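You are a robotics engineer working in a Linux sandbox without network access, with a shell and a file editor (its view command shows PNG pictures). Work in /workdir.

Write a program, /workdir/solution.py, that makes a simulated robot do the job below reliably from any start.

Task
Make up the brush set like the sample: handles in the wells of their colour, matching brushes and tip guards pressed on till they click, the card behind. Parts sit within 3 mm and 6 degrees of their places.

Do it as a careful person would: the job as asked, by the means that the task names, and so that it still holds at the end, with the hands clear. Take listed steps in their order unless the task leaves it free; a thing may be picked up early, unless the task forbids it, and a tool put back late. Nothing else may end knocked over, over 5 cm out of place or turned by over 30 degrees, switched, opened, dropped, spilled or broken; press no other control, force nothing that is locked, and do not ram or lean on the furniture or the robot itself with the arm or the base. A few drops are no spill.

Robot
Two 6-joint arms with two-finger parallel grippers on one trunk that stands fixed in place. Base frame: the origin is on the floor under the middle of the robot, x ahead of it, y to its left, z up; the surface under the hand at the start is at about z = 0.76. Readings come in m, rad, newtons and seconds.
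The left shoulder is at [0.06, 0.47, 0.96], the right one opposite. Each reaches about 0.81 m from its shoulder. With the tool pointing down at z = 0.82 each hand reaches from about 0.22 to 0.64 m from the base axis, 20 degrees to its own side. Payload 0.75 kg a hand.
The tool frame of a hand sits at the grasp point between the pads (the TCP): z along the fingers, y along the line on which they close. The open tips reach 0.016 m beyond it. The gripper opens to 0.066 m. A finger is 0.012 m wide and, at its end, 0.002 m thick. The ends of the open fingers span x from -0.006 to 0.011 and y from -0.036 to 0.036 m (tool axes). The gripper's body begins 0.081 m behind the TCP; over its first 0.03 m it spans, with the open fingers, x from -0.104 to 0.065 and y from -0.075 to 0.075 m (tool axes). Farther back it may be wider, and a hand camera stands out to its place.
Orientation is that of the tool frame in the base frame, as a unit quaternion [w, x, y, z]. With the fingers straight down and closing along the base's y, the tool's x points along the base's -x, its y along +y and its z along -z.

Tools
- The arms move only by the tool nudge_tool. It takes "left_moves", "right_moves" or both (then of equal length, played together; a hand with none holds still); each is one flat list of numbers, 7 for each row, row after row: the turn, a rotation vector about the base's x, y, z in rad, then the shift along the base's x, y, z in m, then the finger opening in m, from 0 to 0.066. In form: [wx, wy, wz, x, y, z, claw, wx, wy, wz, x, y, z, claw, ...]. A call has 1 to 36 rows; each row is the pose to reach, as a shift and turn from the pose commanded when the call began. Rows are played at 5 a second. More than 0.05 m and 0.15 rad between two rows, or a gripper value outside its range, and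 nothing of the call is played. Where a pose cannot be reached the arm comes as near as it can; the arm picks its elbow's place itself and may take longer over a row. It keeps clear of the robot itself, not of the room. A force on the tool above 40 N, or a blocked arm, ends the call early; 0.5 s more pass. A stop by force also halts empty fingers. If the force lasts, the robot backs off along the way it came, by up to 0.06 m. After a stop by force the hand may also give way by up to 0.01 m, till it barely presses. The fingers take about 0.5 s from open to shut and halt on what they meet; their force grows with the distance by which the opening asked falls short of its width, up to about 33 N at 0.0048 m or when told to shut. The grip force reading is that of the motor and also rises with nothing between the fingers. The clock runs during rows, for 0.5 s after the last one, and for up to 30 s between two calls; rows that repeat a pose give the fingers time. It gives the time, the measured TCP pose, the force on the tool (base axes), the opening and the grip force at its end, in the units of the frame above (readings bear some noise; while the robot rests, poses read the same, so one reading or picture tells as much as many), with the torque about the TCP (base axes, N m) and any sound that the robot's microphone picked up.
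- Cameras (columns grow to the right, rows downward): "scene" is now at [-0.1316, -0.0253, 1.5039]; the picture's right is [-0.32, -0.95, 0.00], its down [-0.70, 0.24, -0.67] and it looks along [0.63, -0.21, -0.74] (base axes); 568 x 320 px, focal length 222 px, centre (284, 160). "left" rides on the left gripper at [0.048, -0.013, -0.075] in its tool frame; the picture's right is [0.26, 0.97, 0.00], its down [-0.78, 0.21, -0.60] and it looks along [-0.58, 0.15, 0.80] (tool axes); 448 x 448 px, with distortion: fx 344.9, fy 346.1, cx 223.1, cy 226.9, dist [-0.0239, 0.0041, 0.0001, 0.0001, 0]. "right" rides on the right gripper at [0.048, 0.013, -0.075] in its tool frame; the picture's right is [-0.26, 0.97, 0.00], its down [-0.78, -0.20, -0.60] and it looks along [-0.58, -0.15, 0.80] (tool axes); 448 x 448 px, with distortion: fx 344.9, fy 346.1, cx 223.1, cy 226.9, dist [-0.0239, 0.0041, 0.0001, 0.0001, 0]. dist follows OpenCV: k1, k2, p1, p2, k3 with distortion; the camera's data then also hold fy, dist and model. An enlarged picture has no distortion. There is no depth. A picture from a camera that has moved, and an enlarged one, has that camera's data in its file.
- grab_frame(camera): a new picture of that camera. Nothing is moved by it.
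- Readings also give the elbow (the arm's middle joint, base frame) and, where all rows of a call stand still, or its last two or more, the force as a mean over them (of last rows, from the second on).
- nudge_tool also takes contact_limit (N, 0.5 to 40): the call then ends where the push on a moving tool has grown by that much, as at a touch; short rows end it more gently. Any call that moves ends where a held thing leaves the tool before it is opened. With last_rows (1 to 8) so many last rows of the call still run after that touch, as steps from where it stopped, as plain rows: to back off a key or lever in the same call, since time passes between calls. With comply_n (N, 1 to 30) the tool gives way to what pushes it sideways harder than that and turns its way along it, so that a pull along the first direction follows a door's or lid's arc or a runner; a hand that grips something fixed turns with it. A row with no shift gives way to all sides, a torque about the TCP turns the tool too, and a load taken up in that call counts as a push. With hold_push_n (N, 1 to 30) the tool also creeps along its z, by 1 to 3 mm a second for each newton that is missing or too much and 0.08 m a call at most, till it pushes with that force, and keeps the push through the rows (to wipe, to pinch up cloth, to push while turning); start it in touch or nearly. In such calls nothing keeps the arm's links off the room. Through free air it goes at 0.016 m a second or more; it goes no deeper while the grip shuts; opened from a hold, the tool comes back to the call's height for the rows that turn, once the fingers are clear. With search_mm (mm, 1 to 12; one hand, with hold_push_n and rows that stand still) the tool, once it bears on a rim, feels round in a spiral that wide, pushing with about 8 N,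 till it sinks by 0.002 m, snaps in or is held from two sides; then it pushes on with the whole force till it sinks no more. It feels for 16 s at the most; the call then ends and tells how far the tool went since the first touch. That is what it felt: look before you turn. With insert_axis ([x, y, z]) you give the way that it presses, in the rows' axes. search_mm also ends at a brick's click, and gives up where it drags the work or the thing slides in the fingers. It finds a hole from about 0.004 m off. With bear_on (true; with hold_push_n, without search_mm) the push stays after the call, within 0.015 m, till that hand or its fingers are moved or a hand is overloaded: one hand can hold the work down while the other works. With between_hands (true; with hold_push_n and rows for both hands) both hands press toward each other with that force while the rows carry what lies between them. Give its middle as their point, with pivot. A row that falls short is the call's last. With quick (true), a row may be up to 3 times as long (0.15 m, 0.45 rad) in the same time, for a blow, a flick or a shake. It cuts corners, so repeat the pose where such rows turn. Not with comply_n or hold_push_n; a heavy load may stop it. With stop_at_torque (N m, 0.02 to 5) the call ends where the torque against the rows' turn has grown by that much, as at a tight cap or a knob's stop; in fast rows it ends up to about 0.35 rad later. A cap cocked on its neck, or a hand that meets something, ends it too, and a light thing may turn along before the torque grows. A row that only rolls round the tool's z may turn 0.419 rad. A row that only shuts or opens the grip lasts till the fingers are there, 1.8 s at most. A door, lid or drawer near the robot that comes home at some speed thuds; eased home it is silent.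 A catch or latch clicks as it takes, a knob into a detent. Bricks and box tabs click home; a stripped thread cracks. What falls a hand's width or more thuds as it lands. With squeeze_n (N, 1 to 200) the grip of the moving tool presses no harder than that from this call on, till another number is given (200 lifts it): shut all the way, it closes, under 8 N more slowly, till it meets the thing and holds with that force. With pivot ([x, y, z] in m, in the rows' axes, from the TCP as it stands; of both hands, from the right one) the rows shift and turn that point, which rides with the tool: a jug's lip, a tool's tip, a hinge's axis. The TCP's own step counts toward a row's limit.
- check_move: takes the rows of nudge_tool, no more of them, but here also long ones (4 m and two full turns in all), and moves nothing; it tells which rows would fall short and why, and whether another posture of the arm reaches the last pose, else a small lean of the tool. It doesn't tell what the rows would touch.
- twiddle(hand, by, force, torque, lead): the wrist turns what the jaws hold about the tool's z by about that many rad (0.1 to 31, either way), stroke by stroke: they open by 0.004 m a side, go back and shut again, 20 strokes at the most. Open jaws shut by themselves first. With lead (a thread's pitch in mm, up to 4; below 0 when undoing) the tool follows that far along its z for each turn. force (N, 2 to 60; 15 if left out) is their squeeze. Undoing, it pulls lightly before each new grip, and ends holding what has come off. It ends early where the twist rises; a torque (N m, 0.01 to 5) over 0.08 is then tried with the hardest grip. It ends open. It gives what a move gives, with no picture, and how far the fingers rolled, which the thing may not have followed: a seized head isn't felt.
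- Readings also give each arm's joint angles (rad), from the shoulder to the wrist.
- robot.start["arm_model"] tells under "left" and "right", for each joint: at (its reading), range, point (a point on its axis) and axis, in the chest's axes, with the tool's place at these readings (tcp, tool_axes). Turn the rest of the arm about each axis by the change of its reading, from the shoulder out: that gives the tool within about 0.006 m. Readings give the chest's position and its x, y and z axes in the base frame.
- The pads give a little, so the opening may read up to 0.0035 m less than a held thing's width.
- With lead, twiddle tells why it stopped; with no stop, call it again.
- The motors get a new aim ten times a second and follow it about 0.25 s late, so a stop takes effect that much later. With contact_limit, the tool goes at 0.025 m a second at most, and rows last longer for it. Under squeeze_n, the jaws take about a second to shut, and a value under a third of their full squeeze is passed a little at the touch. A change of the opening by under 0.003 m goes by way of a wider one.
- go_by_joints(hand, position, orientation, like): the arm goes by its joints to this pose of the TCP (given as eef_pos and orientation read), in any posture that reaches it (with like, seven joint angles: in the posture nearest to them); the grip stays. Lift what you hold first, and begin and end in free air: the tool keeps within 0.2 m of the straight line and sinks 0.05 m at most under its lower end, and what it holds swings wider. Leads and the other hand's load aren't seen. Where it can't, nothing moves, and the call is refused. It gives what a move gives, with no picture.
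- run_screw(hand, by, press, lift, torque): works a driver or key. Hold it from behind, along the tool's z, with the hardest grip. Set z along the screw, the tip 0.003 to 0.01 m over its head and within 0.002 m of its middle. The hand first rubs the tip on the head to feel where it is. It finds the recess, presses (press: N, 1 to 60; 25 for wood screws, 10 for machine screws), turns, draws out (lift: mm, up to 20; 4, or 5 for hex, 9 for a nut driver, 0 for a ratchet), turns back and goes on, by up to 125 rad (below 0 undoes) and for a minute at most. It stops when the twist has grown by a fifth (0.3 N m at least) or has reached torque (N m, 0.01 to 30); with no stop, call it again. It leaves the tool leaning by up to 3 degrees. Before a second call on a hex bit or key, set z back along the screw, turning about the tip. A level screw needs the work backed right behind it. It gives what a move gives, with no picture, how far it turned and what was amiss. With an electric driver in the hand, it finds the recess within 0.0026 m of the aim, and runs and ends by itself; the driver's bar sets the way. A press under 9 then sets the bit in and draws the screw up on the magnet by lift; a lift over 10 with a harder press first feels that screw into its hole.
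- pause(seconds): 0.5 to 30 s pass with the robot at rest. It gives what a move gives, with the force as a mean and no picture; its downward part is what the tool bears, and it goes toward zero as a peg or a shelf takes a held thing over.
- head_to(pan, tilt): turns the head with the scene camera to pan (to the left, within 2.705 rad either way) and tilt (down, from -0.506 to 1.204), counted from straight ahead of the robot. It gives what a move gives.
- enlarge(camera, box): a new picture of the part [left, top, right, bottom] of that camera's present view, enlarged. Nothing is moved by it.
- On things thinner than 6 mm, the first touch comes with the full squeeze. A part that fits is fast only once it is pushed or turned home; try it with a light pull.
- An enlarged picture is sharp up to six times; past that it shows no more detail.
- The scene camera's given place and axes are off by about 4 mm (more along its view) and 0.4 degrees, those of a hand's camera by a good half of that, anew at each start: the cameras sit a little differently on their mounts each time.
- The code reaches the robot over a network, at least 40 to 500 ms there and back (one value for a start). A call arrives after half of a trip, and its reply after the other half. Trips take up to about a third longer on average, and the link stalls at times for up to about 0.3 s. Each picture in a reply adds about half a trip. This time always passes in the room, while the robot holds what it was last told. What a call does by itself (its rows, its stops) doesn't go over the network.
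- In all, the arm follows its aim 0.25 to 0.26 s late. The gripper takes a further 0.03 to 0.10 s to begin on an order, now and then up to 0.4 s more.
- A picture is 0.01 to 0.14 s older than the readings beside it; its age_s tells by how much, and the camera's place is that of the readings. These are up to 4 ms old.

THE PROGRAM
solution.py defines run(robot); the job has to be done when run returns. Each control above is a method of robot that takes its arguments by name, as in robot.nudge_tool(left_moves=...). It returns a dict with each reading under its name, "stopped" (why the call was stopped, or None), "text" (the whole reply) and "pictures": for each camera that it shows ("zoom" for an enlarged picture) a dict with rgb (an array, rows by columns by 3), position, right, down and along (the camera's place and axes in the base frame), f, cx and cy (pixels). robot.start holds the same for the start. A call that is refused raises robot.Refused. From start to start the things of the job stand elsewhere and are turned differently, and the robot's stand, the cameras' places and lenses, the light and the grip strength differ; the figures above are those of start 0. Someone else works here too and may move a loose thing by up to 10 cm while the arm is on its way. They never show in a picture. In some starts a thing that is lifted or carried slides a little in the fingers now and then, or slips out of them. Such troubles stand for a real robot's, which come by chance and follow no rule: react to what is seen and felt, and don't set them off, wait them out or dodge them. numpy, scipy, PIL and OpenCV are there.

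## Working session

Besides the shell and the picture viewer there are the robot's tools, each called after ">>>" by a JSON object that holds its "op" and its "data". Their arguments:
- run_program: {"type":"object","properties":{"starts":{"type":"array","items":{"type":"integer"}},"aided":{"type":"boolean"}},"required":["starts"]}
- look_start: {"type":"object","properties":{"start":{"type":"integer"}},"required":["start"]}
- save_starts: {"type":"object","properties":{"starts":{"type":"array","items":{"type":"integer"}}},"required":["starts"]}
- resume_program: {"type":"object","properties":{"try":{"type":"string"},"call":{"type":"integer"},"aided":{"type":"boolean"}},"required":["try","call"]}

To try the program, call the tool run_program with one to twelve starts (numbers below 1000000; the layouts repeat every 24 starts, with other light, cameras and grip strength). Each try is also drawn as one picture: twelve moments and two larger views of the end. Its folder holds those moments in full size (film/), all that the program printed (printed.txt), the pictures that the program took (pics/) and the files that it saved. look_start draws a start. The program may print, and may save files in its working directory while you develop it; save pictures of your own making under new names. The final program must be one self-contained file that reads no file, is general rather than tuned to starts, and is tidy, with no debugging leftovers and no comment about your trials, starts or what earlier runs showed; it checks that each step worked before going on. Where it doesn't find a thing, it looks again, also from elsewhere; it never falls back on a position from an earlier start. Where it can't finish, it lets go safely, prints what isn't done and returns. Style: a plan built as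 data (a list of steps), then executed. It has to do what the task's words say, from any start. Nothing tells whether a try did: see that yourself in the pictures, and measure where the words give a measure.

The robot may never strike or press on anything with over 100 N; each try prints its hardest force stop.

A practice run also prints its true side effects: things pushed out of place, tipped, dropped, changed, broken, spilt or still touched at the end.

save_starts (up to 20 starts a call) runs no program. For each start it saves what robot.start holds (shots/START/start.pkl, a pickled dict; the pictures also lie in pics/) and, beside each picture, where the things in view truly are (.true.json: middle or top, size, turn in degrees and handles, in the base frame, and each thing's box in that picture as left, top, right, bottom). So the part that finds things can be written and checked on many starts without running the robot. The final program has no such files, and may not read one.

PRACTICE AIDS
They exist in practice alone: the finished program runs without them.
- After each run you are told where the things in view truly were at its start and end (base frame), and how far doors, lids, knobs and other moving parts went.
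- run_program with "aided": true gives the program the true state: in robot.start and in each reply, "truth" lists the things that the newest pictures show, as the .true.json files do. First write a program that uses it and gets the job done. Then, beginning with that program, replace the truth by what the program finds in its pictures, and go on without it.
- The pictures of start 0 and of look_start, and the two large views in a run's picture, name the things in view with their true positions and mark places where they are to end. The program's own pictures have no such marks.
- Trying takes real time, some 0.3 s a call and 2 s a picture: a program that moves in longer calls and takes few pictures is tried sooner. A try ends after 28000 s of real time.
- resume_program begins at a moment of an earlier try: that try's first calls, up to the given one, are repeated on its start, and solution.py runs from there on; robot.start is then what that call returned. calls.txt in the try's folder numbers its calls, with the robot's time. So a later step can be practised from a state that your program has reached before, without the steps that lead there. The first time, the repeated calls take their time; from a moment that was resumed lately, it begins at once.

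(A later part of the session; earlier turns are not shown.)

```bash
cd /workdir && cat src/e_parts.py src/f_room.py
```

```text
# ---------------------------------------------------------------- the parts

# Coloured pieces of each kind as outlines of (height, radius), in mm from the lower end.
OUTLINES = {
    "handle": [[(0, 8.2), (1.8, 10.04), (79, 10.04), (80, 9)]],
    "brush": [[(14, 6.97), (30, 6.97), (32, 5)], [(0, 2.4), (1.5, 3.88), (14, 3.88)]],
    "guard": [[(0, 5.3), (0.8, 6.06), (12.8, 6.06), (16, 2.8)]],
}
STEM = OUTLINES["handle"] + [[(80, 6.97), (96, 6.97), (98, 5)]]          # a handle with its brush on
BRISTLE_RADIUS = {"red": 7, "yellow": 10.5, "green": 14.5, "blue": 18}
PAD_MIDDLE = 2.5 * MM


class Part:
    """A handle, brush or guard: round about its z, with the origin at its lower end."""

    def __init__(self, kind, colour, outlines=None):
        self.kind, self.colour, self.name = kind, colour, f"{colour} {kind}"
        self.pose = self.spread = None
        self.fitted = False
        self.sunk = 0.0          # how much of its lower end a socket hides
        self.doubtful = False    # whether it needs a close look before it is taken
        self.troubles = 0
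        self.not_at = []         # places where a close look did not find it
        self.outlines = [np.array(outline) * MM for outline in outlines or OUTLINES[kind]]
        self.radius = self.outlines[0][:, 1].max()
        self.drums = [(o[0, 0], o[-1, 0], o[:, 1].max()) for o in self.outlines]
        if kind == "brush":
            self.drums += [(0.032, 0.134, 1.5 * MM), (0.06, 0.127, BRISTLE_RADIUS[colour] * MM)]

    def middle(self, pose):
        return carry(pose, UP * sum(self.drums[0][:2]) / 2)

    def solids(self, pose):
        return [(pose @ level(0, 0, (low + high) / 2), (0, 0, (high - low) / 2), radius)
                for low, high, radius in self.drums]

    def spheres(self):
        return np.array([(0, 0, z, radius) for low, high, radius in self.drums
                         for z in np.linspace(low + radius / 2, high - radius / 2,
                                              int((high - low) / 0.012) + 2)])

    def bodies(self, pose):
        """What of the part stands out of its socket, as sets of points."""
        return [carry(pose, np.vstack([circle(radius + MM, (0, 0, z), 12) for z in (max(low, self.sunk), high)]))
                for low, high, radius in self.drums if high > self.sunk]

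    def in_front(self, pose, eye, target):
        """Its bodies that may hide a point from an eye."""
        return [body for body in self.bodies(pose) if norm(body.mean(0) - eye) < norm(target - eye) + 0.005]

    def surround(self, pose, margin):
        """Points around the coloured pieces, to frame a picture."""
        return np.vstack([carry(pose, circle(r + margin, (0, 0, z + dz), 8))
                          for outline in self.outlines for z, r in outline for dz in (-margin, margin)])

    def hulls(self, pic, pose, above=0.0):
        """For each coloured piece, the points of its border in a picture, going clockwise."""
        out = []
        for outline in self.outlines:
            if outline[-1, 0] > above:
                points = np.vstack([circle(r, (0, 0, max(z, above))) for z, r in outline])
                pixels = pic.project(carry(pose, points)).astype(np.float32)
                order = cv2.convexHull(pixels, returnPoints=False)[:, 0]
                out.append((points[order], pixels[order]))
        return out

    def borders(self, above=0.0):
        def borders(pic, pose):
            hulls, out = self.hulls(pic, pose, above), []
            for points, pixels in hulls:
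                lengths = np.linalg.norm(np.roll(pixels, -1, 0) - pixels, axis=1)
                done = np.r_[0, np.cumsum(lengths)]
                marks = np.linspace(0, done[-1], int(np.clip(done[-1] / 3, 24, 160)))
                path = np.array([np.interp(marks, done, np.r_[c, c[0]]) for c in points.T]).T
                keep = path[:-1, 2] > (above + 0.5 * MM if above else -1)
                for other in (other for _, other in hulls if other is not pixels):
                    keep &= [cv2.pointPolygonTest(other, (float(u), float(v)), True) < -2
                             for u, v in pic.project(carry(pose, path[:-1]))]
                out.append((self.colour, path[:-1][keep], path[1:][keep]))
            return out
        return borders


class Card:
    """The card: x along its lower edge from the middle, z up, and its print toward -y."""

    kind, colour, name, radius = "card", None, "card", 1.5 * MM
    LOW, HIGH, BAND = (-0.085, -0.0015, 0), (0.085, 0.0015, 0.115), 0.0815

    def __init__(self):
        self.pose = self.spread = None
        self.fitted, self.sunk, self.troubles = False, 0.014, 0

    def corners(self, above=0.0):
        return np.array([(x, y, z) for x in (self.LOW[0], self.HIGH[0]) for y in (self.LOW[1], self.HIGH[1])
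                         for z in (above, self.HIGH[2])])

    def solids(self, pose):
        return [box(pose, self.LOW, self.HIGH)]

    def spheres(self):
        """They reach below its lower edge, as it may slide down in the fingers."""
        return np.array([(x, 0, z, 3 * MM) for x in np.linspace(-0.083, 0.083, 13)
                         for z in np.linspace(-0.02, 0.113, 8)])

    def in_front(self, pose, eye, target):
        between = np.prod(carry(inverse(pose), [eye, target])[:, 1]) < 0
        return [carry(pose, self.corners(self.sunk))] if between else []

    def surround(self, pose, margin):
        return carry(pose, self.corners() + np.sign(self.corners() - (0, 0, 0.05)) * margin)

    def borders(self, sides=True):
        """Its outline in a picture, or just its top, and the lower edge of its band."""
        def borders(pic, pose):
            corners = self.corners(self.sunk)
            order = cv2.convexHull(pic.project(carry(pose, corners)).astype(np.float32), returnPoints=False)[:, 0]
            lines = [(a, b) for a, b in zip(corners[order], corners[np.roll(order, -1)])
                     if norm(b - a) > 0.01 and (max if sides else min)(a[2], b[2]) > self.BAND]
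            face = np.copysign(self.HIGH[1], carry(inverse(pose), pic.pose[:3, 3])[1])
            lines.append([np.array([x, face, self.BAND]) for x in (self.LOW[0], self.HIGH[0])])
            paths = [np.linspace(a, b, int(norm(b - a) / 0.003)) for a, b in lines]
            return [(None, np.vstack([p[:-1] for p in paths]), np.vstack([p[1:] for p in paths]))]
        return borders


# ---------------------------------------------------------------- keeping clear

def hand_spheres(opening):
    """Spheres (x, y, z, radius) that fill the hand and the wrist, in the tool frame."""
    out = []
    for z in np.linspace(14.5, -72, 13):
        radius = min(1 + (16 - z) / 6, 12)
        half = min(5.5 + (16 - z) * 0.355, 29.5 if z > -60 else 20) - radius
        out += [(PAD_MIDDLE / MM + across * half, side * (opening / MM / 2 + radius), z, radius)
                for across in (-1, 0, 1) for side in (-1, 1)]
    out += [(x, y, -91, 13) for x in (-9, 9) for y in range(-65, 66, 13)]
    out += [(54, y, -87, 14) for y in (-12, 12)] + [(32, 0, -90, 12), (-45, 0, -128, 18)]
    out += [(x, y, z, 20) for x, z in ((-92, -114), (-73, -124)) for y in (-8, 8)]
    out += [(-12, 0, -120, 30), (0, 0, -160, 36), (0, 0, -200, 38)]
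    return np.array(out) * MM


def finger_bodies(tool, width):
    """Corners of what a hand's camera sees of the two fingers."""
    corners = np.array([(x, width / MM / 2 + y, z) for z, xs, ys in
                        ((16, (-3, 8), (0, 2)), (-52, (-28, 31), (3, 24))) for x in xs for y in ys]) * MM
    return [carry(tool, corners * (1, side, 1)) for side in (-1, 1)]


def hand_bodies(tool):
    """Corners of the parts of a hand behind its fingers."""
    boxes = (((-20, 20), (-78, 78), (-104, -78)), ((-112, -30), (-28, 28), (-146, -94)),
             ((20, 68), (-26, 26), (-102, -73)), ((-40, 36), (-38, 38), (-240, -100)))
    return [carry(tool, np.array([(x, y, z) for x in xs for y in ys for z in zs]) * MM) for xs, ys, zs in boxes]


def box(pose, low, high):
    low, high = np.array(low, float), np.array(high, float)
    return pose @ level(*(low + high) / 2), (high - low) / 2, 0.0


def rod(start, end, radius):
    axes = turn(turn_between(UP, end - start))
    return frame(axes, (start + end) / 2), (0, 0, norm(end - start) / 2), radius


def gaps(solids, centres, radii):
    """For each set of spheres, the least distance to solids (pose, half sizes, rounding)."""
    least = np.full(len(centres), 1.0)
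    for pose, half, rounding in solids:
        beyond = np.abs((centres - pose[:3, 3]) @ pose[:3, :3]) - half
        level_gap = np.hypot(np.maximum(beyond[..., 0], 0), np.maximum(beyond[..., 1], 0)) - rounding
        gap = np.hypot(np.maximum(level_gap, 0), np.maximum(beyond[..., 2], 0))
        inside = np.minimum(np.maximum(beyond[..., 2], beyond[..., :2].max(-1) - rounding), 0)
        least = np.minimum(least, (gap + inside - radii).min(-1))
    return least


def clearance(arm, postures, solids, opening, load=None):
    """The gap between the solids and an arm, with the spheres that it carries, in each posture."""
    elbow, wrist, tool = arm.chain(np.atleast_2d(postures))
    spheres = hand_spheres(opening) if load is None else np.vstack([hand_spheres(opening), load])
    centres = spheres[:, :3] @ tool[:, :3, :3].transpose(0, 2, 1) + tool[:, None, :3, 3]
    forearm = wrist[:, None] + (elbow - wrist)[:, None] * np.linspace(0.15, 0.9, 6)[:, None]
    return gaps(solids, np.concatenate([centres, forearm], 1), np.r_[spheres[:, 3], [0.036] * 6])


def strain(arm, q):
    """How awkward a posture is: stretched, folded, near a joint's end or with a straight wrist."""
    reach = arm.chain(q)[1] - arm.shoulder
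    read = q - arm.offsets
    to_end = np.minimum(read - arm.limits[:, 0], arm.limits[:, 1] - read).min()
    return (max(0, (norm(reach) - 0.55) / 0.03) ** 2 + max(0, (0.17 - norm(reach[:2])) / 0.04) ** 2
            + max(0, (0.6 - abs(q[4])) / 0.25) ** 2 + max(0, (0.25 - to_end) / 0.15) ** 2
            + 0.1 * q[3] ** 2 + 0.05 * q[5] ** 2)


def stances(arm, tools, solids, opening, back, rise):
    """Rates tool poses at which to take or leave a thing.

    The hand has to get there from back along its fingers and from straight above. Returns
    (cost, index of the pose, posture) for those that will do, the best first.
    """
    found = []
    for index, tool in enumerate(tools):
        for q in arm.postures(tool):
            way = [q] + [arm.posture_near(shifted(tool, by * share), q)
                         for by in (-tool[:3, 2] * back, UP * rise) for share in (0.5, 1)]
            if all(p is not None and np.abs(p - q).max() < 1.0 and abs(p[4]) > 0.25 for p in way):
                found.append((index, way))
    if not found:
        return []
    ways = np.vstack([way for _, way in found])
    flat = [pose[2, 3] + half[2] < STAND_TOP + MM and pose[2, 2] > 0.9 for pose, half, _ in solids]
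    below, beside = (clearance(arm, ways, [s for s, f in zip(solids, flat) if f == wanted], opening)
                     .reshape(-1, 5).min(1) for wanted in (True, False))
    out = [(max(strain(arm, q) for q in way) + max(0, (0.022 - gap) / 0.008) ** 2, index, way[0])
           for (index, way), low, gap in zip(found, below, beside) if low > 0 and gap > 3 * MM]
    return sorted(out, key=lambda stance: stance[0])


def route(arm, start, goal, solids, opening, load, margin):
    """Postures that lead from start to goal clear of the solids, if possible by twice the margin."""
    ends = arm.forward(np.array([start, goal]))[:, :3, 3]
    at_ends = clearance(arm, [start, goal], solids, opening, load) - 1.5 * MM
    berths = {}

    def berth(a, b):
        """The least gap on the way between two postures, but for what the two ends make unavoidable."""
        key = frozenset((a.tobytes(), b.tobytes()))
        if key not in berths:
            way, least = np.linspace(a, b, int(np.abs(b - a).max() / 0.025) + 2), 1.0
            away = np.linalg.norm(arm.forward(way)[:, None, :3, 3] - ends, axis=-1)
            unavoidable = (at_ends + 0.2 * np.maximum(away - 0.01, 0)).min(1)
            for k in (2, 0, 4, 1, 3):
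                if k < len(way) and least >= margin:
                    gap = clearance(arm, way[k::5], solids, opening, load)
                    least = gap[gap < unavoidable[k::5]].min(initial=least)
            berths[key] = least
        return berths[key]

    def clear(*way, by=margin):
        return all(berth(a, b) >= by for a, b in zip(way, way[1:]))

    def escapes(q):
        tool, out = arm.forward(q), [[q]]
        inward = unit((arm.shoulder - tool[:3, 3]) * [1, 1, 0])
        for way in (UP, unit(UP - tool[:3, 2]), unit(2 * UP + inward), unit(2 * UP - inward)):
            chain = [q]
            for length in (0.03, 0.06, 0.1, 0.15, 0.21, 0.28):
                following = arm.posture_near(shifted(tool, way * length), chain[-1])
                if following is None:
                    break
                chain = chain + [following]
                out.append(chain)
        return out

    def length(way):
        return (np.abs(np.diff(way, axis=0)) * [3, 3, 3, 1, 1, 1]).max(1).sum()

    outs, ins = ([way for way in escapes(q) if clear(*way)] for q in (start, goal))
    ways = [out + into[::-1] for out in outs for into in ins]
    high = np.array([(start[0] + goal[0]) / 2, -0.3, 1.6, 0, 0.9, 0])
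    ways += [out + [high] + into[::-1] for out in outs[::2] for into in ins[::2]]
    ways.sort(key=length)
    for by, choice in ((2 * margin, ways[:200]), (margin, ways)):
        for way in choice:
            if clear(*way, by=by):
                return way[1:]
    dice = np.random.default_rng(0)
    for grown, other in [(outs, ins), (ins, outs)] * 150:
        way = grown[dice.integers(len(grown))]
        q = way[-1] + (high - way[-1]) * dice.uniform(0, 0.3) + dice.normal(0, (0.15, 0.12, 0.12, 0.4, 0.4, 0.4))
        if arm.allows(q) and strain(arm, np.r_[q[:4], 1, 0]) < 4 and clear(way[-1], q):
            grown.append(way + [q])
            for rest in sorted(other, key=lambda rest: length([q, rest[-1]]))[:2]:
                if clear(q, rest[-1]):
                    whole = grown[-1] + rest[::-1]
                    return (whole if grown is outs else whole[::-1])[1:]
    return None
```

```bash
cd /workdir && cat src/g_cell.py src/h_find.py
```

```text
# ---------------------------------------------------------------- seeing and moving

PARK = np.array([-0.55, -0.55, 1.85, 0.0, 1.55, 0.0])
SIGHT_LINE = unit([-0.37, 0.0, 0.93])      # in the tool frame, a way that the camera sees freely

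# Looks at the stand for calibration: choices of heading and of tilt, and the distance.
VIEWS = (((0, 15, -15), (5, 15, 25), 0.3), ((-45, -35, -25, -15), (25, 15, 35), 0.28),
         ((50, 35, 20, 10), (25, 15, 35), 0.28), ((10, -10, 25), (45, 35), 0.27),
         ((0, 20, -20), (30, 40), 0.35), ((30, -30), (30, 45), 0.35))
VIEWS_NEEDED = 4


def cost_of(option):
    return option[0]


def reach(arm, pose, near):
    q = arm.posture_near(pose, near)
    if q is None:
        raise Setback(f"out of the {arm.side} arm's reach")
    return q


def near_finger(arm, eye):
    return min(finger_bodies(arm.pose, arm.width), key=lambda body: norm(body.mean(0) - eye))


def upright_spread(across, height, lean):
    return np.diag(np.array([across, across, height, lean, lean, lean]) ** 2)


def axis_onto(tool, held, goal):
    """The tool pose that puts a held round thing on a goal pose, turning it no more than needed."""
    axes = turn(turn_between((tool @ held)[:3, 2], goal[:3, 2])) @ tool[:3, :3]
    return frame(axes, goal[:3, 3] - axes @ held[:3, 3])


Seen = namedtuple("Seen", "pose spread share")


class Cell:
    """What is known of the work place, and the means to look and to move in it."""

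    def __init__(self, robot):
        self.link = Link(robot)
        self.arms = {side: Arm(self.link, side) for side in ("right", "left")}
        self.parts = {(kind, colour): Part(kind, colour) for kind in OUTLINES for colour in COLOURS}
        self.card = self.parts["card", None] = Card()
        self.stand = None
        self.sockets = []
        self.clutter = None          # how far ahead the bench's other things begin
        self.calibrated = False
        self.at_work = None          # the part that is being worked on
        self.scene_error = np.zeros(6)
        self.scene_pose = None

    def note(self, *what):
        pass

    def state(self, arm, label):
        pass

    def drawn(self, pic, pose, borders, label):
        pass

    # -- pictures

    def eye(self, camera):
        """A camera's present view without its pixels, to tell where things would show."""
        pose = self.scene_pose if camera == "scene" else self.arms[camera].pose @ self.arms[camera].mount
        return Picture(self.link.start["pictures"][camera], pose)

    def picture(self, camera, around=None, most=4.0):
        """A new picture, enlarged around the given points if there are any."""
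        if around is None:
            data = self.link.call("grab_frame", camera=camera)["pictures"][camera]
        else:
            eye = self.eye(camera)
            pixels = np.clip(eye.project(around), 0, eye.size)
            size = eye.size * np.clip((np.ptp(pixels, axis=0) / eye.size).max(), 1 / most, 1)
            corner = np.clip((pixels.min(0) + pixels.max(0) - size) / 2, 0, eye.size - size)
            area = [int(v) for v in np.r_[corner, corner + size]]
            data = self.link.call("enlarge", camera=camera, box=area)["pictures"]["zoom"]
        if camera == "scene":
            self.scene_pose = given_pose(data) @ twisted(np.eye(4), self.scene_error)
            return Picture(data, self.scene_pose)
        arm = self.arms[camera]
        pic = Picture(data, arm.correction(arm.read_joints, arm.offsets) @ given_pose(data)
                      @ twisted(np.eye(4), arm.mount_error))
        return pic.behind(finger_bodies(arm.pose, arm.width))

    def pose_of(self, part):
        return next((a.pose @ a.held[1] for a in self.arms.values() if a.held and a.held[0] is part),
                    part.pose)

    def screened(self, pic, target, seen=()):
        """The picture with the sockets and the parts, but for those to be seen, marked where they hide a point."""
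        eye = pic.pose[:3, 3]
        bodies = [body for part in self.parts.values() if part not in seen and part.pose is not None
                  for body in part.in_front(self.pose_of(part), eye, target)]
        for pose, (_, _, height), radius in self.sockets:
            place = pose[:2, 3]
            if norm(place - target[:2]) > radius and norm(place - eye[:2]) < norm((target - eye)[:2]):
                bodies.append(carry(pose, np.vstack([circle(radius + MM, UP * z, 12) for z in (0, height + MM)])))
        return pic.behind(bodies)

    def fit(self, pic, part, pose, spread, above=0.0, hiding=()):
        """Fits a part to a picture; returns None if it does not show there."""
        own = [other for other in self.parts.values() if other.colour == part.colour
               and (other.fitted or other.kind == part.kind)]
        pic = self.screened(pic, carry(pose, UP * part.outlines[0][-1, 0]), own)
        lined = line_up(pic, pose, spread, part.colour, part.hulls(pic, pose, above), hiding)
        pic = pic.behind([carry(lined @ inverse(pose), body) for body in hiding])
        pose, information, share = fit_edges(pic, lined, spread, part.borders(above))
        self.drawn(pic, pose, part.borders(above), f"{part.name} {share:.2f}")
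        return Seen(pose, np.linalg.inv(np.linalg.inv(spread) + information), share) if share > 0.4 else None

    def sight(self, arm, part, doubt, pic=None):
        """Measures a part that is not in the hand; doubt adds to what is unsure about it."""
        pic = pic or self.picture(arm.side, part.surround(part.pose, 0.02), 2.5)
        found = self.fit(pic, part, part.pose, part.spread + doubt, part.sunk)
        if not found:
            raise Setback(f"the {part.name} is not where it was")
        self.note("sight", part.name, found.pose[:3, 3], twist_to(part.pose, found.pose) / UNITS, found.share)
        part.pose, part.spread = found.pose, found.spread
        return found.share

    def holder(self):
        return next((arm for arm in self.arms.values() if arm.held), None)

    def check_grip(self, arm, part):
        if not arm.grips or arm.width > 2 * part.radius + 2.5 * MM:
            raise Setback(f"the {part.name} is not in the hand as it should be")

    def sight_held(self, arm, pic=None):
        """Measures how a part sits between the fingers."""
        part, held = arm.held
        self.check_grip(arm, part)
        pose = arm.pose @ held
        pic = pic or self.picture(arm.side, part.surround(pose, 0.015), 2.5)
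        pivot, best = arm.pose @ level(PAD_MIDDLE, 0, 0.008), None
        for slack, swings in ((1, [0]), (4, [0, -12, 12]), (4, [-25, 25, -40, 40])):
            loose = np.array([0.5 * slack, 1, 0.5 * slack, 1, 2 * slack, 1]) * UNITS
            fits = []
            for swing in swings:
                swung = pivot @ frame(about(1, swing * DEG)) @ inverse(pivot) @ pose
                lever = np.eye(6)
                lever[:3, 3:] = -np.cross(np.eye(3), (swung - pivot)[:3, 3])
                lever = lever @ np.kron(np.eye(2), pivot[:3, :3])
                slide = np.r_[swung[:3, 2], 0, 0, 0] * 2 * slack * MM
                fits.append(self.fit(pic, part, swung, lever @ np.diag(loose ** 2) @ lever.T + np.outer(slide, slide)))
            best = max(filter(None, fits + [best]), key=lambda seen: seen.share + 0.15 * (seen is best), default=None)
            if best and best.share > 0.6:
                break
        if not best:
            raise Setback(f"cannot see how the {part.name} sits in the hand")
        arm.held = part, inverse(arm.pose) @ best.pose
        self.note("held", part.name, twist_to(held, arm.held[1]) / UNITS, arm.width, best.share)

    def fit_stand(self, pic):
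        """The stand's pose as a picture shows it."""
        rings = ring_borders([colour for colour in COLOURS if not self.parts["handle", colour].fitted])
        pic = self.screened(pic, self.stand[:3, 3] - UP * 0.1)
        pose, _, share = fit_edges(pic, self.stand, upright_spread(3 * MM, MM, 0.4 * DEG), rings, 5 * MM)
        self.drawn(pic, pose, rings, f"stand {share:.2f}")
        self.note("stand", twist_to(self.stand, pose) / UNITS, share)
        if share < 0.35:
            raise Setback("the stand is not where it was")
        return pose

    def fit_set(self, pic, pose):
        """The stand's pose, more roughly, by its rings and by the handles in them."""
        filled = [colour for colour in COLOURS if self.parts["handle", colour].fitted]
        rings = ring_borders([colour for colour in COLOURS if colour not in filled])
        stems = [(self.stem(colour), level(*WELLS[colour] - UP * WELL_DEPTH)) for colour in filled]

        def borders(pic, pose):
            return rings(pic, pose) + [(colour, carry(seat, a), carry(seat, b)) for stem, seat in stems for
                                       colour, a, b in stem.borders(WELL_DEPTH + 6 * MM)(pic, pose @ seat)]

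        found, _, share = fit_edges(pic, pose, upright_spread(3 * MM, 1.5 * MM, 0.7 * DEG), borders, 6 * MM)
        self.drawn(pic, found, borders, f"set {share:.2f}")
        self.note("set", twist_to(pose, found) / UNITS, share)
        if share < 0.25:
            raise Setback("the stand is not where it was")
        return found

    def stem(self, colour):
        """What shows in one colour of a handle and of the brush on it."""
        return Part("handle", colour, STEM[:1 + self.parts["brush", colour].fitted])

    def move_stand(self, pose):
        for part in self.parts.values():
            if part.fitted:
                part.pose = pose @ inverse(self.stand) @ part.pose
        self.stand = pose

    # -- moving

    def other(self, arm):
        return next(a for a in self.arms.values() if a is not arm)

    def things(self, without=()):
        """The solids of the stand, the sockets and the parts that are not in a hand."""
        out = list(self.sockets)
        if self.stand is not None:
            out.append(box(self.stand, (-0.1, -0.022, -0.036), (0.1, 0.044, 0)))
        held = [arm.held[0] for arm in self.arms.values() if arm.held]
        for part in self.parts.values():
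            if part.pose is not None and part not in held and part not in without:
                out += part.solids(part.pose)
        return out

    def solids(self, arm, without=(), floor=BOARD, other_at=None):
        """What an arm has to keep clear of, with the other arm as it is or in a given posture."""
        other = self.other(arm)
        elbow, wrist, tool = other.chain(other.joints if other_at is None else other_at)
        out = [box(np.eye(4), (-1, -2, 0), (2, 2, floor)),
               box(np.eye(4), (-0.4, -0.58, 0), (0.2, 0.58, 0.83)),
               (level(*arm.shoulder[:2], 0.9), (0, 0, 0.1), 0.08),
               rod(elbow, wrist, 0.06), rod(wrist, tool[:3, 3], 0.1)]
        if self.clutter is not None:
            out.append(box(np.eye(4), (self.clutter, -2, 0), (2, 2, 1.0)))
        return out + self.things(without)

    def load(self, arm):
        """Spheres that fill what an arm holds, in its tool frame."""
        spheres = arm.held[0].spheres() if arm.held else np.zeros((0, 4))
        return np.c_[carry(arm.held[1], spheres[:, :3]), spheres[:, 3]] if arm.held else spheres

    def way_to(self, arm, goal, opening, margin):
        return route(arm, arm.target, goal, self.solids(arm), max(opening, arm.width), self.load(arm), margin)

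    def travel(self, arm, goal, opening=None, margin=0.018):
        """Takes an arm to a posture by a way that is clear."""
        if not arm.synced:
            arm.jump(arm.joints)
        arm.trim, arm.push = np.zeros((2, 6))
        opening = arm.opening if opening is None else opening
        way = self.way_to(arm, goal, opening, margin)
        if way is None:
            raise Setback(f"no clear way for the {arm.side} arm")
        arm.opening = opening
        arm.follow(way, 0.7 if arm.held else 1.0)

    def park(self, arm):
        if norm(arm.target - PARK) > 0.2:
            self.travel(arm, PARK)

    def viewpoints(self, arm, target, distance, headings, tilts, other_at=None):
        """Rated postures, the best first, in which the hand's camera sees a point from that far."""
        outward = np.arctan2(*(target - arm.shoulder)[1::-1])
        tools = []
        for heading in headings:
            for tilt in tilts:
                axes = tool_axes(outward + heading * DEG, tilt * DEG)
                tools.append(frame(axes, target - axes @ (SIGHT_LINE * distance + arm.mount[:3, 3])))
        solids = self.solids(arm, other_at=other_at)
        return [(cost, q) for cost, _, q in stances(arm, tools, solids, FULL_OPEN, 0.02, 0.02)]

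    # -- calibration

    def calibrate_arms(self):
        """Looks at the stand from several sides, to learn where hands and cameras truly are."""
        pic = self.picture("scene", carry(self.stand, circle(0.11, (0, 0, 0), 8)), 6)
        found = find_empty_stand(pic)
        sightings = [sighting("scene", None, pic, *found)] if found else []
        tips = {side: [] for side in self.arms}
        for side, arm in self.arms.items():
            wanted = len(sightings) + VIEWS_NEEDED
            for headings, tilts, distance in VIEWS:
                views = self.viewpoints(arm, self.stand[:3, 3], distance + (side == "left") * 0.04,
                                        np.multiply(headings, arm.sign), tilts)
                if views and len(sightings) < wanted:
                    self.travel(arm, views[0][1], FULL_OPEN, 0.035)
                    pic = self.picture(side)
                    found, tip = find_empty_stand(pic), find_fingertips(arm, pic)
                    if tip is not None:
                        tips[side].append(tip)
                    if found:
                        self.drawn(pic, found[0], ring_borders(), "stand")
                        sightings.append(sighting(side, arm.read_joints, pic, *found))
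                        self.learn(sightings, tips)
            self.park(arm)
            self.note("tips", side, *[t / MM for t in tips[side]])
            if len(sightings) < wanted - 1:
                raise Setback(f"the {side} hand cannot see the stand")
        self.calibrated, self.sockets = True, []

    def learn(self, sightings, tips):
        errors, stand, misfit = calibrate(self.arms, sightings, tips)
        self.note("view", sightings[-1][0], misfit, errors["right"][:6] / DEG, errors["left"][:6] / DEG)
        if misfit > 7:
            raise Setback("the stand has moved between two looks")
        self.stand, self.scene_error = stand, errors["scene"]
        for side, arm in self.arms.items():
            arm.target = arm.target + errors[side][:6] - arm.offsets
            arm.offsets, arm.mount_error = errors[side][:6], errors[side][6:]


# ---------------------------------------------------------------- finding things

BENCH_LOW, BENCH_HIGH = np.array([0.22, -0.7]), np.array([0.58, 0.4])      # where the hands can work
SOCKET = {"handle": (0.013, 0.015), "brush": (0.015, 0.01), "card": (0.014, None)}      # depth, outer radius


def on_bench(point, margin=0.0):
    return bool(np.all((point[:2] > BENCH_LOW - margin) & (point[:2] < BENCH_HIGH + margin)))


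def upright(pose):
    return pose[2, 2] > 0.9


def grid(low, high, step, z):
    xs, ys = (np.arange(a, b, step) for a, b in zip(low, high))
    return np.stack(np.meshgrid(xs, ys, [z], indexing="ij"), -1)[:, :, 0]


def colour_share(pic, colour, points):
    """The share of some points, along the last axis but one, that show a colour."""
    pixels = pic.project(points)
    return (pic.at(pic.mask(colour), pixels) & np.all((pixels >= 0) & (pixels < pic.size), -1)).mean(-1)


def find_stand(pic, filled):
    """The pose at which rings, and handles in the filled wells, show best; with a score up to 4."""
    step, votes = 3 * MM, {}
    shown = pic.at_height([(0, 0), pic.size * (0, 1), pic.size * (1, 0), pic.size], STAND_TOP)[:, :2]
    places = grid(np.maximum(shown.min(0), BENCH_LOW) - 0.075, np.minimum(shown.max(0), BENCH_HIGH - 0.02) + 0.075,
                  step, STAND_TOP)
    for colour in COLOURS:
        marks = circle(0.014, (0, 0, 0), 12)
        if colour in filled:
            marks = np.vstack([marks, np.linspace(UP * 0.005, UP * 0.05, 12)])
        vote = colour_share(pic, colour, places[:, :, None] + marks)
        vote -= colour_share(pic, colour, places[:, :, None] + circle(0.023, (0, 0, 0), 12))
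        votes[colour] = cv2.GaussianBlur(vote, (0, 0), 0.7)
    edge, best = int(0.075 / step), (0.0, None)
    for yaw in np.arange(0, 360, 2) * DEG:
        total = sum(np.roll(votes[colour], -np.round(about(2, yaw) @ WELLS[colour] / step)[:2].astype(int), (0, 1))
                    for colour in COLOURS)[edge:-edge, edge:-edge]
        if total.max() > best[0]:
            best = total.max(), level(*places[edge:-edge, edge:-edge].reshape(-1, 3)[total.argmax()], yaw)
    return best


class Patch:
    """A patch of one colour in a picture."""

    def __init__(self, pic, outline):
        self.pic, margin = pic, int(np.ptp(outline, axis=0).max())
        self.corner = np.maximum(outline.min(0) - margin, 0)
        far = outline.max(0) + margin
        self.free = pic.covered[self.corner[1]:far[1], self.corner[0]:far[0]] == 0
        self.shape = cv2.fillPoly(np.zeros(self.free.shape, np.uint8), [outline - self.corner], 1)
        self.middle = np.argwhere(self.shape).mean(0)[::-1] + self.corner

    def match(self, pose, silhouette):
        """Slides a pose, on the level, till its silhouette lies on the patch. Gives the overlap and the pose."""
        centre = np.vstack([points for points, _ in silhouette(pose)]).mean(0)
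        aim = self.middle
        for _ in range(2):
            there = carry(pose, centre)
            pose = shifted(pose, self.pic.at_height(aim, there[2]) - there)
            drawn = np.zeros_like(self.shape)
            for _, pixels in silhouette(pose):
                cv2.fillConvexPoly(drawn, np.int32((pixels - self.corner) * 16), 1, shift=4)
            drawn *= self.free
            if not drawn.any():
                return 0.0, pose
            aim = aim + self.middle - np.argwhere(drawn).mean(0)[::-1] - self.corner
        return (drawn & self.shape).sum() / (drawn | self.shape).sum(), pose


def patches(pic, colour, least, most):
    """The patches of a colour on the bench whose area lies between two sizes in square mm."""
    mask = cv2.morphologyEx(np.uint8(pic.mask(colour) & (pic.covered == 0)), cv2.MORPH_CLOSE, np.ones((3, 3)))
    for contour in cv2.findContours(mask, cv2.RETR_EXTERNAL, cv2.CHAIN_APPROX_NONE)[0]:
        outline = contour[:, 0]
        place = pic.at_height(outline.mean(0), BOARD + (0.1 if colour is None else 0.02))
        if (least < cv2.contourArea(contour) / (pic.scale(place) * MM) ** 2 < most and on_bench(place, 0.03)
                and outline.min() > 0 and np.all(outline.max(0) < pic.size - 1)):
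            yield Patch(pic, outline)


def bristly(pic, part, pose):
    """How much of the place where a brush has its bristles is grey and rough, from 0 to 1."""
    radius = 0.5 * BRISTLE_RADIUS[part.colour] * MM
    points = carry(pose, np.vstack([circle(radius, (0, 0, z), 6) for z in np.linspace(0.063, 0.124, 12)]))
    steps = np.stack(np.meshgrid(*[np.arange(-2, 3)] * 2), -1).reshape(-1, 2)
    rgb = pic.sample(pic.project(points)[:, None] + steps * max(1, MM * pic.scale(points[0])))
    light, mean = rgb.mean(-1), rgb.mean(1)
    rough = light.std(1) / (light.mean(1) + 10) > 0.035
    return float((rough & (np.ptp(mean, axis=1) < 0.25 * mean.max(1))).mean())


def groove(pic, pose):
    """How dark the line is that a handle has near its top."""
    facing = np.arctan2(*carry(inverse(pose), pic.pose[:3, 3])[1::-1]) + np.linspace(-0.7, 0.7, 15)
    points = [[(0.01 * np.cos(a), 0.01 * np.sin(a), z) for a in facing] for z in np.linspace(0.056, 0.064, 41)]
    light = pic.sample(pic.project(carry(pose, points))).mean((1, 2))
    return float(1 - light.min() / np.median(light))


def lying(part, yaw):
    """A part that lies on the board with its top toward yaw; bristles prop a brush up."""
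    pitch = (BRISTLE_RADIUS[part.colour] - 4) / 2 * DEG if part.kind == "brush" else 0.0
    return frame(about(2, yaw) @ about(1, np.pi / 2 - pitch), (0, 0, BOARD + part.radius - 0.015 * pitch))


def explain(patch, part):
    """The way that a part would best rest to show as a patch: (score, pose, what a socket hides)."""
    def rated(pose, sunk, bonus):
        overlap, pose = patch.match(pose, lambda at: part.hulls(patch.pic, at, sunk))
        if part.kind == "brush":
            overlap += min(bristly(patch.pic, part, pose), 0.8) - 0.7
        return overlap + bonus - (not on_bench(pose[:3, 3])), pose, sunk

    depths = {"handle": (SOCKET["handle"][0], 0.0), "brush": (SOCKET["brush"][0],), "guard": (0.0,)}[part.kind]
    found = [rated(level(0, 0, BOARD), sunk, 0.06) for sunk in depths]
    best = 0.0
    for turns in (np.arange(0, 360, 15), (-5, 0, 5), (-2, 0, 2)):
        best, down = max(((yaw, rated(lying(part, yaw), 0.0, 0.0)) for yaw in best + np.array(turns) * DEG),
                         key=lambda tried: tried[1][0])
    return max(found + [down], key=lambda way: way[0])


def seen_spread(pic, part, pose):
    """How unsure a pose is that comes from a patch: it may rest on the table as well as on a board."""
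    ray = unit(pose[:3, 3] - pic.pose[:3, 3])
    spread = spread_of(2 * MM, (0.7 if upright(pose) else 7) * DEG)
    spread[:3, :3] += np.outer(ray, ray) * (7 * MM) ** 2
    lever = np.eye(6)
    lever[:3, 3:] = np.cross(np.eye(3), pose[:3, 2] * part.drums[0][1] / 2)
    return lever @ spread @ lever.T


def looks_printed(pic, pose):
    """Whether a card's place shows light letters on a dark band, and a light sheet below that."""
    def light(low, high):
        points = [[(x, 0, z) for x in np.linspace(-0.07, 0.07, 60)] for z in np.linspace(low, high, 10)]
        return pic.sample(pic.project(carry(pose, points))).mean(-1)

    band = light(0.088, 0.109)
    dark = np.percentile(band, 25)
    return 0.2 < (band > 1.6 * dark).mean() < 0.65 and np.median(light(0.055, 0.075)) > 1.7 * dark


def has_handles(pic, pose):
    """Whether handles stand in front of a card as they do in a finished set, such as the sample."""
    marks = np.linspace(UP * 0.04, UP * 0.07, 6) + (0, -SLOT_Y, 0) + grid((-0.012,) * 2, (0.013,) * 2, 3 * MM, 0)[:, :, None]
    return sum(colour_share(pic, colour, carry(pose, marks + WELLS[colour])) for colour in COLOURS).max() > 3


def find_cards(pic, card):
    """The poses of the cards that stand on a board by themselves."""
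    band = card.corners(card.BAND)

    def silhouette(pose):
        pixels = pic.project(carry(pose, band)).astype(np.float32)
        return [(band, cv2.convexHull(pixels)[:, 0])]

    for patch in patches(pic, None, 1200, 8000):
        facing = np.arctan2(*pic.rays(patch.middle)[1::-1]) - np.pi / 2
        overlap, pose = max((patch.match(level(0, 0, BOARD, facing + yaw * DEG), silhouette)
                             for yaw in range(-70, 71, 2)), key=lambda tried: tried[0])
        if overlap > 0.56 and on_bench(pose[:3, 3]) and looks_printed(pic, pose) and not has_handles(pic, pose):
            yield pose


def bare_spots(pic, low, high):
    """Places within an area round which a picture shows nothing but a plain surface."""
    places = grid(low - 0.022, high + 0.022, 2 * MM, BOARD)
    pixels = pic.project(places)
    view = cv2.GaussianBlur(np.log(pic.sample(pixels) + 12), (0, 0), 1.0)
    slope = np.sqrt(sum((cv2.Sobel(view, cv2.CV_32F, *order) / 8) ** 2 for order in ((1, 0), (0, 1))).sum(-1))
    light = view.mean(-1)
    odd = (slope > 0.05) | (light < np.percentile(light, 70) - 0.45) | ~pic.shows(pixels)
    room = cv2.distanceTransform(np.pad(np.uint8(~odd), 1), cv2.DIST_L2, 5)[1:-1, 1:-1] * 2 * MM
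    return places[room > 0.02], room[room > 0.02]
```

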